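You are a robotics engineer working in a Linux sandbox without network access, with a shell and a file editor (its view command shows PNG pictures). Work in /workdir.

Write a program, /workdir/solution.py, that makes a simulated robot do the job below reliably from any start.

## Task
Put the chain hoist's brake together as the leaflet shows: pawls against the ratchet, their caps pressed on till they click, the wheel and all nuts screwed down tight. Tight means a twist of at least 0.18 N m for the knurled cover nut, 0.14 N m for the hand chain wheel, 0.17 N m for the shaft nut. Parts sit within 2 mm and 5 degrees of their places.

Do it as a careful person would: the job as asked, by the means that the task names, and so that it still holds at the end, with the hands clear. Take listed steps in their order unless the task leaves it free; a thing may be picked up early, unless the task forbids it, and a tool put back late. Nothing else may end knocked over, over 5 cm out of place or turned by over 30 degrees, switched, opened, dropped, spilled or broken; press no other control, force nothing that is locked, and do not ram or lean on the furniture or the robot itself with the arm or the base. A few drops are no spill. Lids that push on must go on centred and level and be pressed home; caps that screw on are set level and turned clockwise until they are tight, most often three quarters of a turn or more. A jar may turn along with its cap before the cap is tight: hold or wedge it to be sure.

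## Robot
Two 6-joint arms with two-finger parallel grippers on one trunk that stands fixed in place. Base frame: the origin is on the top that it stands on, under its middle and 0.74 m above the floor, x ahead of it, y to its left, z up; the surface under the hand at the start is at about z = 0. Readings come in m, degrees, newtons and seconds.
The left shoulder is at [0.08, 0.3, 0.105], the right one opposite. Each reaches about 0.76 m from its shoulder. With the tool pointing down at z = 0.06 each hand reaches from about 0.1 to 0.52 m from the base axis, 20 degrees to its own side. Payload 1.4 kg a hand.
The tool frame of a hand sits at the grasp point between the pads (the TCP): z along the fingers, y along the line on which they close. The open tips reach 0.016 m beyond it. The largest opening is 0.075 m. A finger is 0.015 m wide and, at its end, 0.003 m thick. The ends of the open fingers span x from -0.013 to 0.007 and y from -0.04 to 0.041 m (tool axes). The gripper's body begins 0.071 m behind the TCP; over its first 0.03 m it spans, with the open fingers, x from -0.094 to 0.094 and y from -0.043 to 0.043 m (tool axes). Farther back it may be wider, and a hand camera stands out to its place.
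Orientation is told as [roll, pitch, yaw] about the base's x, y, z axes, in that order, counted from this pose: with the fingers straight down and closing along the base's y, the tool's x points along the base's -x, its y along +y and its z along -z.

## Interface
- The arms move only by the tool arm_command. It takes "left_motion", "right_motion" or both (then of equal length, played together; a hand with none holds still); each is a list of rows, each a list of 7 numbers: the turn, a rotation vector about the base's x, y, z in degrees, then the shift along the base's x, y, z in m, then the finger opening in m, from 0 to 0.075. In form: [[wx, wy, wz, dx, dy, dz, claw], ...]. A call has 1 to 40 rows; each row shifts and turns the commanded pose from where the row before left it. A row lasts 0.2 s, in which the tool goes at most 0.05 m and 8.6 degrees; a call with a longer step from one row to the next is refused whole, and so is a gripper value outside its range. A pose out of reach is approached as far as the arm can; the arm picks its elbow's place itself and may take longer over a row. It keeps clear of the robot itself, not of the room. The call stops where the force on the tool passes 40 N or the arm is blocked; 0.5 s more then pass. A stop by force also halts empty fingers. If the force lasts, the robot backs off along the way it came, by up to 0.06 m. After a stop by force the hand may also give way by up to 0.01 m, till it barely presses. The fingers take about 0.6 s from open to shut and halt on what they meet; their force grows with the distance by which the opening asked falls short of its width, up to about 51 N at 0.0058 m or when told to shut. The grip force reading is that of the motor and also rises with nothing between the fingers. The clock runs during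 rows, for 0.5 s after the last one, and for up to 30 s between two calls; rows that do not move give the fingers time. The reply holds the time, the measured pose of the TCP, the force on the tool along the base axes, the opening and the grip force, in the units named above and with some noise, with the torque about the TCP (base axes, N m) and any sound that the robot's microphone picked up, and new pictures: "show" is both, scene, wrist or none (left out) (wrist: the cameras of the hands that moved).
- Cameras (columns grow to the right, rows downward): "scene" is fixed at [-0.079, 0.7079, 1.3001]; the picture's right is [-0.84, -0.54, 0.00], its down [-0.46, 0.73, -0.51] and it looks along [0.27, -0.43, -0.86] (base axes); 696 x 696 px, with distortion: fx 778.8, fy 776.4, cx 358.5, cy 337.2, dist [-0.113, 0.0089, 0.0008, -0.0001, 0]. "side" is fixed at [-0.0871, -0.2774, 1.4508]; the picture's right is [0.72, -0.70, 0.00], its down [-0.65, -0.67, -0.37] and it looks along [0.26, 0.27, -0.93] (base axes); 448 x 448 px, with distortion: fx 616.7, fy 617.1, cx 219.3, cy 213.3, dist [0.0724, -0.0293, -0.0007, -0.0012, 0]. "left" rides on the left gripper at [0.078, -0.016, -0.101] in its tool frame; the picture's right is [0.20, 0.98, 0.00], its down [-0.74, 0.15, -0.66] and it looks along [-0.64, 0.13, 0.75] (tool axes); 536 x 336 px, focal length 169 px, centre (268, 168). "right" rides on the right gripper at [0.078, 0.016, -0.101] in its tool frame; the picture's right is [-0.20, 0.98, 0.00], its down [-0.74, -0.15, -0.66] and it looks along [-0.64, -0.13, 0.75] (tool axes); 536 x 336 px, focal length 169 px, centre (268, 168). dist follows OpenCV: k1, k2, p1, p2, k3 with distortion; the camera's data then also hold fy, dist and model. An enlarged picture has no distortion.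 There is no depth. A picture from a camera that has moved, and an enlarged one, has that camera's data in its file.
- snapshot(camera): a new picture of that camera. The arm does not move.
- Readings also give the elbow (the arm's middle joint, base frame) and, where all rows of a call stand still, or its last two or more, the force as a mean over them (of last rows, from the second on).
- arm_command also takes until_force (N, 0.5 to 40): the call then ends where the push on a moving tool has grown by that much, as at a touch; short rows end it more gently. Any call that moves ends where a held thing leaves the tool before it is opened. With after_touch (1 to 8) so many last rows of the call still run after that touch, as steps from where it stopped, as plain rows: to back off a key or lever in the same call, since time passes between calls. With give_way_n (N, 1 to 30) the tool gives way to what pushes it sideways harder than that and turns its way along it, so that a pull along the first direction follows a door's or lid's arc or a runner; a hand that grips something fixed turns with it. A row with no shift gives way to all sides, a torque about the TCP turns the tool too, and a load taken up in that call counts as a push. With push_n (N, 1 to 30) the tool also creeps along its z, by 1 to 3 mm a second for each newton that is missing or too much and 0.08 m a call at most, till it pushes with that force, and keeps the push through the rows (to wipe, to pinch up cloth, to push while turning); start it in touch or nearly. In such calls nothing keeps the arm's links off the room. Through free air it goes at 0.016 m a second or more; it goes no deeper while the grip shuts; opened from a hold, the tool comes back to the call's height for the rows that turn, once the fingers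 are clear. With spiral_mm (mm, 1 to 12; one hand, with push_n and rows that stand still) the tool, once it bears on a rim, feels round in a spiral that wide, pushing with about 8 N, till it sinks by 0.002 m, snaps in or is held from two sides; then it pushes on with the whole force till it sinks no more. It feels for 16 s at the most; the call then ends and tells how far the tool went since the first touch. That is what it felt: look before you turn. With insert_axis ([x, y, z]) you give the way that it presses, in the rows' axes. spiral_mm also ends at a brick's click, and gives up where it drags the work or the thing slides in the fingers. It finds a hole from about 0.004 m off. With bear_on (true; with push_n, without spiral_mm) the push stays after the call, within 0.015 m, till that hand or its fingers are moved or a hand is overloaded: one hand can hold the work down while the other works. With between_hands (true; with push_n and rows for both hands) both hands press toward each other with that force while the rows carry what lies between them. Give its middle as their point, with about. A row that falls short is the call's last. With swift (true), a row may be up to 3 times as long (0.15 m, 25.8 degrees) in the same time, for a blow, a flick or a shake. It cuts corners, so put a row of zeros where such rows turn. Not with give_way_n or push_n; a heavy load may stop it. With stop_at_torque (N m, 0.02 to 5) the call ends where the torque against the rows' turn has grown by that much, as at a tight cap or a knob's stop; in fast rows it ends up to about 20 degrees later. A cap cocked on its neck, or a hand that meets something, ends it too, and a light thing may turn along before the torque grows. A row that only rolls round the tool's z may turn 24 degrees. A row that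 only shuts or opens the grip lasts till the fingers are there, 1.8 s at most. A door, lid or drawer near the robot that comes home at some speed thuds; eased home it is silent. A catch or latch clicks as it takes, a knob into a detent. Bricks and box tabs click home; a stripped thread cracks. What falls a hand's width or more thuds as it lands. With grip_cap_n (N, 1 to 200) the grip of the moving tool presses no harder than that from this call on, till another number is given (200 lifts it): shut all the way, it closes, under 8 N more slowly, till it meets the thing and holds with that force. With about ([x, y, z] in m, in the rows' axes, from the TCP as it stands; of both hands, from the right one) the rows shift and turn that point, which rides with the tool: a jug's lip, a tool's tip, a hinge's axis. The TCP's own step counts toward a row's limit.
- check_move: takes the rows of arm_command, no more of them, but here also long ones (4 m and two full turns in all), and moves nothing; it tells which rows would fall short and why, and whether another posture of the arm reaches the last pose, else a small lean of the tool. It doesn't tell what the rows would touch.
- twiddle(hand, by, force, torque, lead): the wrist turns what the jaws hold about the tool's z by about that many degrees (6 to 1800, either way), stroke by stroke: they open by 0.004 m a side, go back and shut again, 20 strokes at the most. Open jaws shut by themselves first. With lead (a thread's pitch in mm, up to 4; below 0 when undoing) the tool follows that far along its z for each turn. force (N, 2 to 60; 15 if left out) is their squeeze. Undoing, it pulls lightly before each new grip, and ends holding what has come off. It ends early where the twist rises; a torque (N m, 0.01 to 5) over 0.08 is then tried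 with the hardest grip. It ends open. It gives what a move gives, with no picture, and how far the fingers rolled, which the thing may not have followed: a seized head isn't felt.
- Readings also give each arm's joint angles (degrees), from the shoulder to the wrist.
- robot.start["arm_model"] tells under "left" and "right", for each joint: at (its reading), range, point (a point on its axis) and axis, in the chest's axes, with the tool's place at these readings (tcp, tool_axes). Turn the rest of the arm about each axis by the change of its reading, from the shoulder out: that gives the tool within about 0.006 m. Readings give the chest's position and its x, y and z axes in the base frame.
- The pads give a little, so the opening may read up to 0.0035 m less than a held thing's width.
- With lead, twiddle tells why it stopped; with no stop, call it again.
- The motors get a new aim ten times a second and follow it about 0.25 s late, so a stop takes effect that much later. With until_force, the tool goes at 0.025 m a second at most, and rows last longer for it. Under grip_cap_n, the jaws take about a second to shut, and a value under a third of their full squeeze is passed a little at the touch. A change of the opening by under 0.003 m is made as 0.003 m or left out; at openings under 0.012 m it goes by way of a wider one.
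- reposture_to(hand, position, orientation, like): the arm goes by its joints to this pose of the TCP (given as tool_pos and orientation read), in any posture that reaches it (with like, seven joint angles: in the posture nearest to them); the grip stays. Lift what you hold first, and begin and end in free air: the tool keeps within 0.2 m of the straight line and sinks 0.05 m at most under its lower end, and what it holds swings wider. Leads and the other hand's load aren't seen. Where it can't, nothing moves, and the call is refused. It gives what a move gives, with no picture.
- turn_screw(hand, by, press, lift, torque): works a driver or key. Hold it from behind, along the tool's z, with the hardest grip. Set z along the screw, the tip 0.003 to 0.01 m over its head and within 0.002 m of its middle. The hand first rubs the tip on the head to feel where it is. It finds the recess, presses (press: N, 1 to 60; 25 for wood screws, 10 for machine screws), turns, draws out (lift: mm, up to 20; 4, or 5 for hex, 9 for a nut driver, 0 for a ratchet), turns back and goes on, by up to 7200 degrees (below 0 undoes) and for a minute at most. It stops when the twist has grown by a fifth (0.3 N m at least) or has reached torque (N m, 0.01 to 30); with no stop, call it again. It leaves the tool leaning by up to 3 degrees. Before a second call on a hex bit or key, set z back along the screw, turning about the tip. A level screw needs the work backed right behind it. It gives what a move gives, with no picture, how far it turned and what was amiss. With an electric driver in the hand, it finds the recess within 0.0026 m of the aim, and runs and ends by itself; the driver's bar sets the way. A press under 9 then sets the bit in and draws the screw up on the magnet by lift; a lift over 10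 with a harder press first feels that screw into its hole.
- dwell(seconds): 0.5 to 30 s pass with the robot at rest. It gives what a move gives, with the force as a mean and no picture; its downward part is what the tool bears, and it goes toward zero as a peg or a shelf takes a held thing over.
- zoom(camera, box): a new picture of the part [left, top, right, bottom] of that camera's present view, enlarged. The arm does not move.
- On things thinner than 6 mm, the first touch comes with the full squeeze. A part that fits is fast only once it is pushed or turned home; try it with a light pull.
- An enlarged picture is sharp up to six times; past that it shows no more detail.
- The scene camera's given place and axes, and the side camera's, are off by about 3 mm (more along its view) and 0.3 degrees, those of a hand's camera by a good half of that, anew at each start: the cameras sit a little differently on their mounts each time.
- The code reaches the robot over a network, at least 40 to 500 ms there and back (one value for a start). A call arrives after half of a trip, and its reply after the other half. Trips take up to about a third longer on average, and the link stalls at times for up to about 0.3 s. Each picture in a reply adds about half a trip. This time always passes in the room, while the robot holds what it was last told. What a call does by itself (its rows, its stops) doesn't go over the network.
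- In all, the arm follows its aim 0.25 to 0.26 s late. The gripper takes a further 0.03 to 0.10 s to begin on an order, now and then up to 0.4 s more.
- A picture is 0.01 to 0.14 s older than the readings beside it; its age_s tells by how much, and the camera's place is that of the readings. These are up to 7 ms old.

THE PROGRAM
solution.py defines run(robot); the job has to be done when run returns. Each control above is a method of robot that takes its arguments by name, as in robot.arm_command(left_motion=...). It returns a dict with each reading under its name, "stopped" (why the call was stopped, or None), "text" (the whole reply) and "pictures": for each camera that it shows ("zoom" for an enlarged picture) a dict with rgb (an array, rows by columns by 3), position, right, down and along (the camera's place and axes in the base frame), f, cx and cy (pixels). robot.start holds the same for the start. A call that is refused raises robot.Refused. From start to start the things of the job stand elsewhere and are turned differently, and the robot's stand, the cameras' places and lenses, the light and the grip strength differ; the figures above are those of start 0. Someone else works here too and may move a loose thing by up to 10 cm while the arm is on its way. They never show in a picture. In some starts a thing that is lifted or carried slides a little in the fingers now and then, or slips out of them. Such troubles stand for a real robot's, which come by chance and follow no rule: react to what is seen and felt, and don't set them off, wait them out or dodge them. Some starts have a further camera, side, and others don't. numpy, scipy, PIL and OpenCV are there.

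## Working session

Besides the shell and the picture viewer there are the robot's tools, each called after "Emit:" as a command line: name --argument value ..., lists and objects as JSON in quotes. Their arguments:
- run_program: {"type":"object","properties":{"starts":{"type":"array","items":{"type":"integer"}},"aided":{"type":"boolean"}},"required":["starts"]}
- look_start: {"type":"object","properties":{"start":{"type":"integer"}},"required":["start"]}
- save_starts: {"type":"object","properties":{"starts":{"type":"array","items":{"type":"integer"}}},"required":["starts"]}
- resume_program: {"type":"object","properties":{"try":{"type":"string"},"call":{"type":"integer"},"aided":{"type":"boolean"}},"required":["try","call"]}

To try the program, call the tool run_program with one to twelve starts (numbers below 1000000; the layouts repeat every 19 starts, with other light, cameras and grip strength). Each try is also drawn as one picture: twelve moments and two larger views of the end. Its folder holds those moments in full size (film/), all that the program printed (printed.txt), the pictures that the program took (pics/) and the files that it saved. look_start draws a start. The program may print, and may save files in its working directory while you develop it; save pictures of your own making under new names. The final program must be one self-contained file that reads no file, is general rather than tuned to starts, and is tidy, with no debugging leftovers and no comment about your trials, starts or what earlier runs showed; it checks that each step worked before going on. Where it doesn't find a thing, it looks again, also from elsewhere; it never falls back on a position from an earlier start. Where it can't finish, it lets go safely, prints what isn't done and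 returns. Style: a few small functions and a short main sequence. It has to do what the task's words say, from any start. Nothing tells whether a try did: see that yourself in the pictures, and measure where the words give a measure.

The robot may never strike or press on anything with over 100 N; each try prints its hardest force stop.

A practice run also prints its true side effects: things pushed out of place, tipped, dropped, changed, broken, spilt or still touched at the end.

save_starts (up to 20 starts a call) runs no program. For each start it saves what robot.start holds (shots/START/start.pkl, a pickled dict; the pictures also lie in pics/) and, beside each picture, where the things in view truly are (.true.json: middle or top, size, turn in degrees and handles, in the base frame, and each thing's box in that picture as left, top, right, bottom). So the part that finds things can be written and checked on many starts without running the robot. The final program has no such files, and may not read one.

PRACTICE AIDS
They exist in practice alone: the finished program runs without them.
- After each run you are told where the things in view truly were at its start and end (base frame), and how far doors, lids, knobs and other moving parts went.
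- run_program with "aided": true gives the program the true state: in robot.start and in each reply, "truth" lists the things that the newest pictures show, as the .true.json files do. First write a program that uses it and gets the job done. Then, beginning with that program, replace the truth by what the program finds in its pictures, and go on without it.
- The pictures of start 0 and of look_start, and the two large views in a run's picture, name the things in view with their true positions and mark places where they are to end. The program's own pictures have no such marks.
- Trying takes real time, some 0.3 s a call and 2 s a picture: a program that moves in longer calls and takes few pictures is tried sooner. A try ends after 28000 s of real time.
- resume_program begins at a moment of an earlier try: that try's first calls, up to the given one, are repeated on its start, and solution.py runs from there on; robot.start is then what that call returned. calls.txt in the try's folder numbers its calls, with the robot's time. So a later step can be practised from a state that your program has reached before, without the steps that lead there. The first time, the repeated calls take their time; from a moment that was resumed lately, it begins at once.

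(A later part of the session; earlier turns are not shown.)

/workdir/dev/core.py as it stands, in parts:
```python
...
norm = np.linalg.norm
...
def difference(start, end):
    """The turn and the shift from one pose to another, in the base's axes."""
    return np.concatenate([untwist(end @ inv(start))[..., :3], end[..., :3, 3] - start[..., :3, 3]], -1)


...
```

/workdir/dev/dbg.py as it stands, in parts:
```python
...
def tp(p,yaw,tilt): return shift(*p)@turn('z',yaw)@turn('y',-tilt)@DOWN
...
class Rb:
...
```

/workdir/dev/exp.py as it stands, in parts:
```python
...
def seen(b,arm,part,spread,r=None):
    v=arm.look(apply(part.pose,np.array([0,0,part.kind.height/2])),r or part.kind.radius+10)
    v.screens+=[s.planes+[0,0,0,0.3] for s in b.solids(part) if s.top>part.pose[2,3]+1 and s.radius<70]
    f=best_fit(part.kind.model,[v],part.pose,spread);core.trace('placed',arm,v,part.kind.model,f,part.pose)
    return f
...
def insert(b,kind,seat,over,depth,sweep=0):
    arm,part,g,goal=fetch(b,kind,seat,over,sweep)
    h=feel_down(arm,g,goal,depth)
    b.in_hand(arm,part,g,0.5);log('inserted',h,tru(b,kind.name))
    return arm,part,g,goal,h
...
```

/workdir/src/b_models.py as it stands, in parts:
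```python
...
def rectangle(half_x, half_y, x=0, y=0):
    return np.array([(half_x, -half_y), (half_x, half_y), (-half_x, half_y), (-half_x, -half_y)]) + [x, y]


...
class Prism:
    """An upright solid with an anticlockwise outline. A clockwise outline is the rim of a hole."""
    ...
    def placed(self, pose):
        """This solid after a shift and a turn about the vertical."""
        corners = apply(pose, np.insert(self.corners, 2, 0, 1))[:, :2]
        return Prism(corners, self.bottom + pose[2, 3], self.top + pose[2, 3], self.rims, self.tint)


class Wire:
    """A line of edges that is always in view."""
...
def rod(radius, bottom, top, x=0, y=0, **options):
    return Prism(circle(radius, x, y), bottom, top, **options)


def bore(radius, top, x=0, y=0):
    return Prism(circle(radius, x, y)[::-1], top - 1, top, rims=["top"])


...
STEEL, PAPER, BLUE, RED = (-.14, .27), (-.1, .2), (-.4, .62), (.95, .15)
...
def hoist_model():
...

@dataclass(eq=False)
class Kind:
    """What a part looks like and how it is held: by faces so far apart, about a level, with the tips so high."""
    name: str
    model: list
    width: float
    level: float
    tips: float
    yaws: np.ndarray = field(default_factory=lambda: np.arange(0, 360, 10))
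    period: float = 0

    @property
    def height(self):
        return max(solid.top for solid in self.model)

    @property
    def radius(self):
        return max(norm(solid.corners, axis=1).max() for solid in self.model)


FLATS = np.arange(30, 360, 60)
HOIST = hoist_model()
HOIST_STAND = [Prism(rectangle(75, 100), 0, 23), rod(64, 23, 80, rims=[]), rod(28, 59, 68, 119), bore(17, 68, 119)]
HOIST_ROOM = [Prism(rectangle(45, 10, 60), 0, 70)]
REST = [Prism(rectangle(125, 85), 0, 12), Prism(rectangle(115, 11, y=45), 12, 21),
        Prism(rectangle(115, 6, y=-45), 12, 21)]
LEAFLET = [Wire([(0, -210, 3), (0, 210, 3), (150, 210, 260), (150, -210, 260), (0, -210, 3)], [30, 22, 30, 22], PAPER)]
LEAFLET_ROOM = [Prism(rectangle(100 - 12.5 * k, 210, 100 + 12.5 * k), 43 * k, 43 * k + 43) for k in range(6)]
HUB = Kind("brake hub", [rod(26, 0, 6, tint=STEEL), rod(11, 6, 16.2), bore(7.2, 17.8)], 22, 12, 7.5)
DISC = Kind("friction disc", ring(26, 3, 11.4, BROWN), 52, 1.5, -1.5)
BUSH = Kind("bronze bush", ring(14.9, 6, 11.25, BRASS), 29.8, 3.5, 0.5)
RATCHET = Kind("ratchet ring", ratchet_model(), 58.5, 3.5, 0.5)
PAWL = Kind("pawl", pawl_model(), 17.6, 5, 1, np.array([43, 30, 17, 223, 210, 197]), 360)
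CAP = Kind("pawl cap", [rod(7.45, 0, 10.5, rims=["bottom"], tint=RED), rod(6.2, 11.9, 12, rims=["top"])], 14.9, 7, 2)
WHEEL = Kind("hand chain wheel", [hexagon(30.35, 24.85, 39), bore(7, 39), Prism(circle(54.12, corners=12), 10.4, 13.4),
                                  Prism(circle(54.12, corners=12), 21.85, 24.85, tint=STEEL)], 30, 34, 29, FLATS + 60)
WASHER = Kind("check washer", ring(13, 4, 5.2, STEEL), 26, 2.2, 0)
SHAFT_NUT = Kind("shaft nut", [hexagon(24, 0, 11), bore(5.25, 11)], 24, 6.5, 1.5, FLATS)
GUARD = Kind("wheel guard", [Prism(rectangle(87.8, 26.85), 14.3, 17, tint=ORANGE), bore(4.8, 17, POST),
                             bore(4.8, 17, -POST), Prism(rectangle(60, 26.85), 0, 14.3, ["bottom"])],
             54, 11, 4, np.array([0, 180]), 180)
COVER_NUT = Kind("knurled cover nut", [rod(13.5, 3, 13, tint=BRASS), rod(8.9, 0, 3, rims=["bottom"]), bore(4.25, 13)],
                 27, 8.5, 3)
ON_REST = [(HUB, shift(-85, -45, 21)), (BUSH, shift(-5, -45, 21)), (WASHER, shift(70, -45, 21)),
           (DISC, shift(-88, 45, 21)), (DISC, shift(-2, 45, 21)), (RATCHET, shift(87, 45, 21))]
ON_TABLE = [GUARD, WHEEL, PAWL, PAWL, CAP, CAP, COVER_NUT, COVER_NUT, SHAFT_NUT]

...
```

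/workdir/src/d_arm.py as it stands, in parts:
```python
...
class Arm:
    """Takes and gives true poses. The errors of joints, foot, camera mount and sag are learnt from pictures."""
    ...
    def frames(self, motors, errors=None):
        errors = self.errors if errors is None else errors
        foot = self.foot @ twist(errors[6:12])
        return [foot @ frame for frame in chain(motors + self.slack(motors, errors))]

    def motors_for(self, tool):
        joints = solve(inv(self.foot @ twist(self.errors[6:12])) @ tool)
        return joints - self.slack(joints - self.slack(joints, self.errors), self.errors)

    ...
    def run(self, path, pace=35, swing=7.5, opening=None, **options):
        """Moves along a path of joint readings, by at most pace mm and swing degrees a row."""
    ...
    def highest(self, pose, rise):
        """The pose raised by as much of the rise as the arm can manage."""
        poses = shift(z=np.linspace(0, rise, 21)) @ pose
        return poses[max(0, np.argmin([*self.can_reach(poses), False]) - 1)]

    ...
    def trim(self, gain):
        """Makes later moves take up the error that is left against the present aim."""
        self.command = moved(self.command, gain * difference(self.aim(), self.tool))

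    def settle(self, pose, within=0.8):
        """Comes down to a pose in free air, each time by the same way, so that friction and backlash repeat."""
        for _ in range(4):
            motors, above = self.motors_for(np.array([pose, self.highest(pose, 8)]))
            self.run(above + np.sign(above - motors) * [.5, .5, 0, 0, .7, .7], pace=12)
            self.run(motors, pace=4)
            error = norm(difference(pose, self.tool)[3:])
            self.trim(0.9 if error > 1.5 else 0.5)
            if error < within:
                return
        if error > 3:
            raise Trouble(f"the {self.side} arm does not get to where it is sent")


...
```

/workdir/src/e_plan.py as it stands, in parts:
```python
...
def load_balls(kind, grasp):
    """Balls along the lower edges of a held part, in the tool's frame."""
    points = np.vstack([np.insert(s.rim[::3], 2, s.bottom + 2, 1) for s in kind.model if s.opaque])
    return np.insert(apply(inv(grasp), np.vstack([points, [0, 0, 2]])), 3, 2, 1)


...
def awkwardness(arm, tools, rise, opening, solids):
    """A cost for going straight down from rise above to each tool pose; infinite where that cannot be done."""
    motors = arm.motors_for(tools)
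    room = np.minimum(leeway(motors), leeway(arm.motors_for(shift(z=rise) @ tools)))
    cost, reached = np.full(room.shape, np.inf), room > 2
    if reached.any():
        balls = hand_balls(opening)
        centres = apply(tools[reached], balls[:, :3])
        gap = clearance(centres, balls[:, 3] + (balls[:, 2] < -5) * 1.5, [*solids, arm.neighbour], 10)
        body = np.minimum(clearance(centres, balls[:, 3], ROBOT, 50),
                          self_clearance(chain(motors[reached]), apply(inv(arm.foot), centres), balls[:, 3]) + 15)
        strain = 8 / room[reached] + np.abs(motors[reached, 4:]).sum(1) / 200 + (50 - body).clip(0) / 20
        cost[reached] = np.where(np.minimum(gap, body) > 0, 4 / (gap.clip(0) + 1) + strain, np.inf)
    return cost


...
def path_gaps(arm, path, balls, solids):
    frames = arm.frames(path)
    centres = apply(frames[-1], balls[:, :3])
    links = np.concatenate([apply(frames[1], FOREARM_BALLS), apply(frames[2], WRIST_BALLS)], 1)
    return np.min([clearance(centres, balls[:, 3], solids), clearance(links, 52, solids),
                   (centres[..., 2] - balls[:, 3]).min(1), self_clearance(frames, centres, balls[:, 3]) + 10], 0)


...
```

```bash
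cd /workdir && cp -r src /tmp/src_bak5 && python3 - <<'EOF'
import re
def sub(f,a,b,n=1):
    s=open(f).read(); assert a in s,(f,a); open(f,'w').write(s.replace(a,b,n))
# ---- models
f='src/b_models.py'
sub(f,'''    @property
    def radius(self):
        return max(norm(solid.corners, axis=1).max() for solid in self.model)
''','''    @property
    def radius(self):
        return max(norm(solid.corners, axis=1).max() for solid in self.model)

    @property
    def room(self):
        return [solid for solid in self.model if solid.opaque]

    @property
    def turns(self):
        return np.arange(0, self.period or 1, 12 if self.radius > 60 else 90)


@dataclass(eq=False)
class Fixture:
    """What a thing that stays in its place looks like, the room that it takes up, and how it may be turned."""
    name: str
    model: list
    room: list
    radius: float
    turns: np.ndarray
''')
s=open(f).read()
a=s.index('FLATS =');b=s.index('HUB = Kind')
s=s[:a]+'FLATS = np.arange(30, 360, 60)\nMECHANISM = hoist_model()\n'+s[b:]
a=s.index('\n\n@dataclass(eq=False)\nclass Part')
s=s[:a]+'''
STAND = [Prism(rectangle(75, 100), 0, 23), rod(64, 23, 80, rims=[]), rod(28, 59, 68, 119), bore(17, 68, 119)]
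RAILS = [Prism(rectangle(125, 85), 0, 12), Prism(rectangle(115, 11, y=45), 12, 21),
         Prism(rectangle(115, 6, y=-45), 12, 21)]
HOIST = Fixture("hoist", MECHANISM + STAND, MECHANISM + STAND[:3] + [Prism(rectangle(45, 10, 60), 0, 70)], 130,
                np.arange(-80, 81, 10))
REST = Fixture("parts rest", RAILS + [solid.placed(pose) for kind, pose in ON_REST for solid in kind.model], RAILS, 150,
               np.arange(0, 360, 8))
LEAFLET = Fixture("leaflet", [Wire([(0, -210, 3), (0, 210, 3), (150, 210, 260), (150, -210, 260), (0, -210, 3)],
                                   [30, 22, 30, 22], PAPER)],
                  [Prism(rectangle(100 - 12.5 * k, 210, 100 + 12.5 * k), 43 * k, 43 * k + 43) for k in range(6)], 260,
                  np.arange(-72, 73, 6))


@dataclass(eq=False)
class Part:
    """A part or a fixture, and where it was last seen."""
    kind: Kind
    pose: np.ndarray
    fitted: bool = False

    def solids(self):
        return [solid.placed(self.pose) for solid in self.kind.room]
'''
open(f,'w').write(s)
# ---- arm
f='src/d_arm.py'
sub(f,'''        for _ in range(4):
            motors, above = self.motors_for(np.array([pose, self.highest(pose, 8)]))
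            self.run(above + np.sign(above - motors) * [.5, .5, 0, 0, .7, .7], pace=12)
            self.run(motors, pace=4)
            error = norm(difference(pose, self.tool)[3:])
            self.trim(0.9 if error > 1.5 else 0.5)
            if error < within:
                return
        if error > 3:''','''        for run_up in (1, 1.6, 2.2, 2.8):
            motors, above = self.motors_for(np.array([pose, self.highest(pose, 8)]))
            self.run(above + run_up * np.sign(above - motors) * [.5, .5, 0, 0, .7, .7], pace=12)
            self.run(motors, pace=4)
            error = norm(difference(pose, self.tool)[3:])
            self.trim(0.7 if error > 1.5 else 0.5)
            if error < within:
                return
        if error > 6:''')
# ---- plan
f='src/e_plan.py'
sub(f,"strain = 8 / room[reached] + np.abs(motors[reached, 4:]).sum(1) / 200 + (50 - body).clip(0) / 20",
"""strain = 8 / room[reached] + np.abs(motors[reached, 4:]).sum(1) / 200 + (50 - body).clip(0) / 20
        strain += (motors[reached, 2] - 115).clip(0) / 40""")
sub(f,"np.insert(s.rim[::3], 2, s.bottom + 2, 1) for s in kind.model if s.opaque]","np.insert(s.rim[::3], 2, s.bottom + 2, 1) for s in kind.room]")
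sub(f,"(centres[..., 2] - balls[:, 3]).min(1), self","(centres[..., 2] - balls[:, 3]).min(1) - 20, self")
EOF
grep -n "bend\|joint" runs/028_start4/dev.txt | head -3; python3 - <<'EOF'
import sys;sys.path.insert(0,'/workdir/dev')
from dbg import *
rb=Rb(0);a=Arm(rb,'left')
for r in (200,300,400,500,550,600):
    print(r,[a.motors_for(tp((60+r,300,10),0,t))[:4] for t in (25,)],a.motors_for(tp((60+r,300,170),0,25))[:4])
T=a.frames(np.array([0,-25,90,84,0,0.]))[-1];print(T[:3,3],(T@a.mount)[:3,3],(T@a.mount)[:3,2])
EOF
sed -n '/^25[1-9]\|^26[0-9]/p' runs/028_start4/moves.txt | cut -c1-150 | tail -12
```

```text
200 [array([  0.  , -24.79, 151.26,  28.94])] [  0.   -27.08 115.29  67.1 ]
300 [array([  0.  ,   0.3 , 132.56,  22.47])] [  0.    -5.8  100.6   60.42]
400 [array([  0.  ,  20.54, 108.1 ,  26.55])] [ 0.   16.33 76.4  62.37]
500 [array([ 0.  , 41.54, 75.11, 38.4 ])] [ 0. nan nan nan]
550 [array([ 0.  , 55.81, 49.45, 49.69])] [ 0. nan nan nan]
600 [array([ 0., nan, nan, nan])] [ 0. nan nan nan]
[247.36 300.   272.71] [126.83 283.88 318.49] [ 0.94  0.13 -0.31]
257 311.3 r 1 [0.0, 0.2, -0.1, 3.2, -1.7, 5.7] 64.0 {} -> [246.7, 221.0, 59.2] F [-2.2, -5.1, -2.0] M [0.0, -0.05, -0.01] w 63.9 0.1 
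258 312.3 r 2 [0.3, -0.4, -0.4, -3.1, 1.6, -3.5] 64.0 {} -> [244.8, 221.1, 56.3] F [-1.0, -5.5, -1.6] M [-0.02, 0.0, 0.02] w 63.9 0.0 
259 313.1 r 1 [-0.0, 0.4, 0.3, 2.0, -1.0, 5.5] 64.0 {} -> [247.0, 222.0, 63.3] F [-3.7, -7.0, -2.0] M [0.02, -0.03, 0.0] w 63.9 0.1 
260 314.1 r 2 [0.3, -0.4, -0.4, -3.1, 1.6, -3.5] 64.0 {} -> [241.9, 221.9, 57.5] F [3.7, 8.2, 1.7] M [-0.02, 0.01, 0.02] w 63.9 0.1 
262 315.3 r 1 [-0.3, 0.5, 0.5, 3.4, -0.8, 4.2] 64.0 {} -> [245.2, 223.0, 66.0] F [-2.4, -5.2, -1.3] M [0.04, -0.03, -0.05] w 63.9 0.0 
263 316.3 r 2 [0.3, -0.4, -0.4, -3.1, 1.6, -3.4] 64.0 {} -> [242.4, 223.5, 60.7] F [2.4, 2.9, 0.7] M [-0.03, -0.01, 0.02] w 63.9 0.1 
264 317.1 r 1 [-0.4, 0.6, 0.5, 3.1, -2.6, 0.2] 64.0 {} -> [246.4, 222.8, 64.5] F [-3.7, -6.7, -1.9] M [0.02, -0.02, -0.03] w 63.9 0.1 
265 318.2 r 2 [0.3, -0.4, -0.4, -3.1, 1.6, -3.4] 64.0 {} -> [243.1, 221.6, 56.7] F [4.4, 9.8, 1.0] M [-0.04, 0.05, 0.03] w 63.9 0.1 
266 319.0 r 1 [-0.2, 0.4, 0.2, 2.5, -0.6, 4.9] 64.0 {} -> [246.3, 222.5, 65.1] F [-3.7, -8.4, -1.7] M [0.06, -0.01, -0.03] w 63.9 0.0 
267 320.0 r 2 [0.3, -0.4, -0.4, -3.1, 1.6, -3.4] 64.0 {} -> [242.7, 222.7, 61.1] F [-1.2, -4.7, -0.5] M [-0.03, 0.02, 0.05] w 63.9 0.0 
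268 320.8 r 1 [-0.5, 0.5, 0.5, 2.9, -1.8, 0.4] 64.0 {} -> [244.6, 223.0, 61.7] F [-3.4, -7.8, -1.9] M [0.01, 0.0, -0.04] w 63.9 0.0 
269 321.9 r 2 [0.3, -0.4, -0.4, -3.1, 1.6, -3.4] 64.0 {} -> [243.0, 222.1, 54.9] F [3.9, 9.5, 0.0] M [-0.05, -0.04, -0.03] w 63.9 0.0 
```

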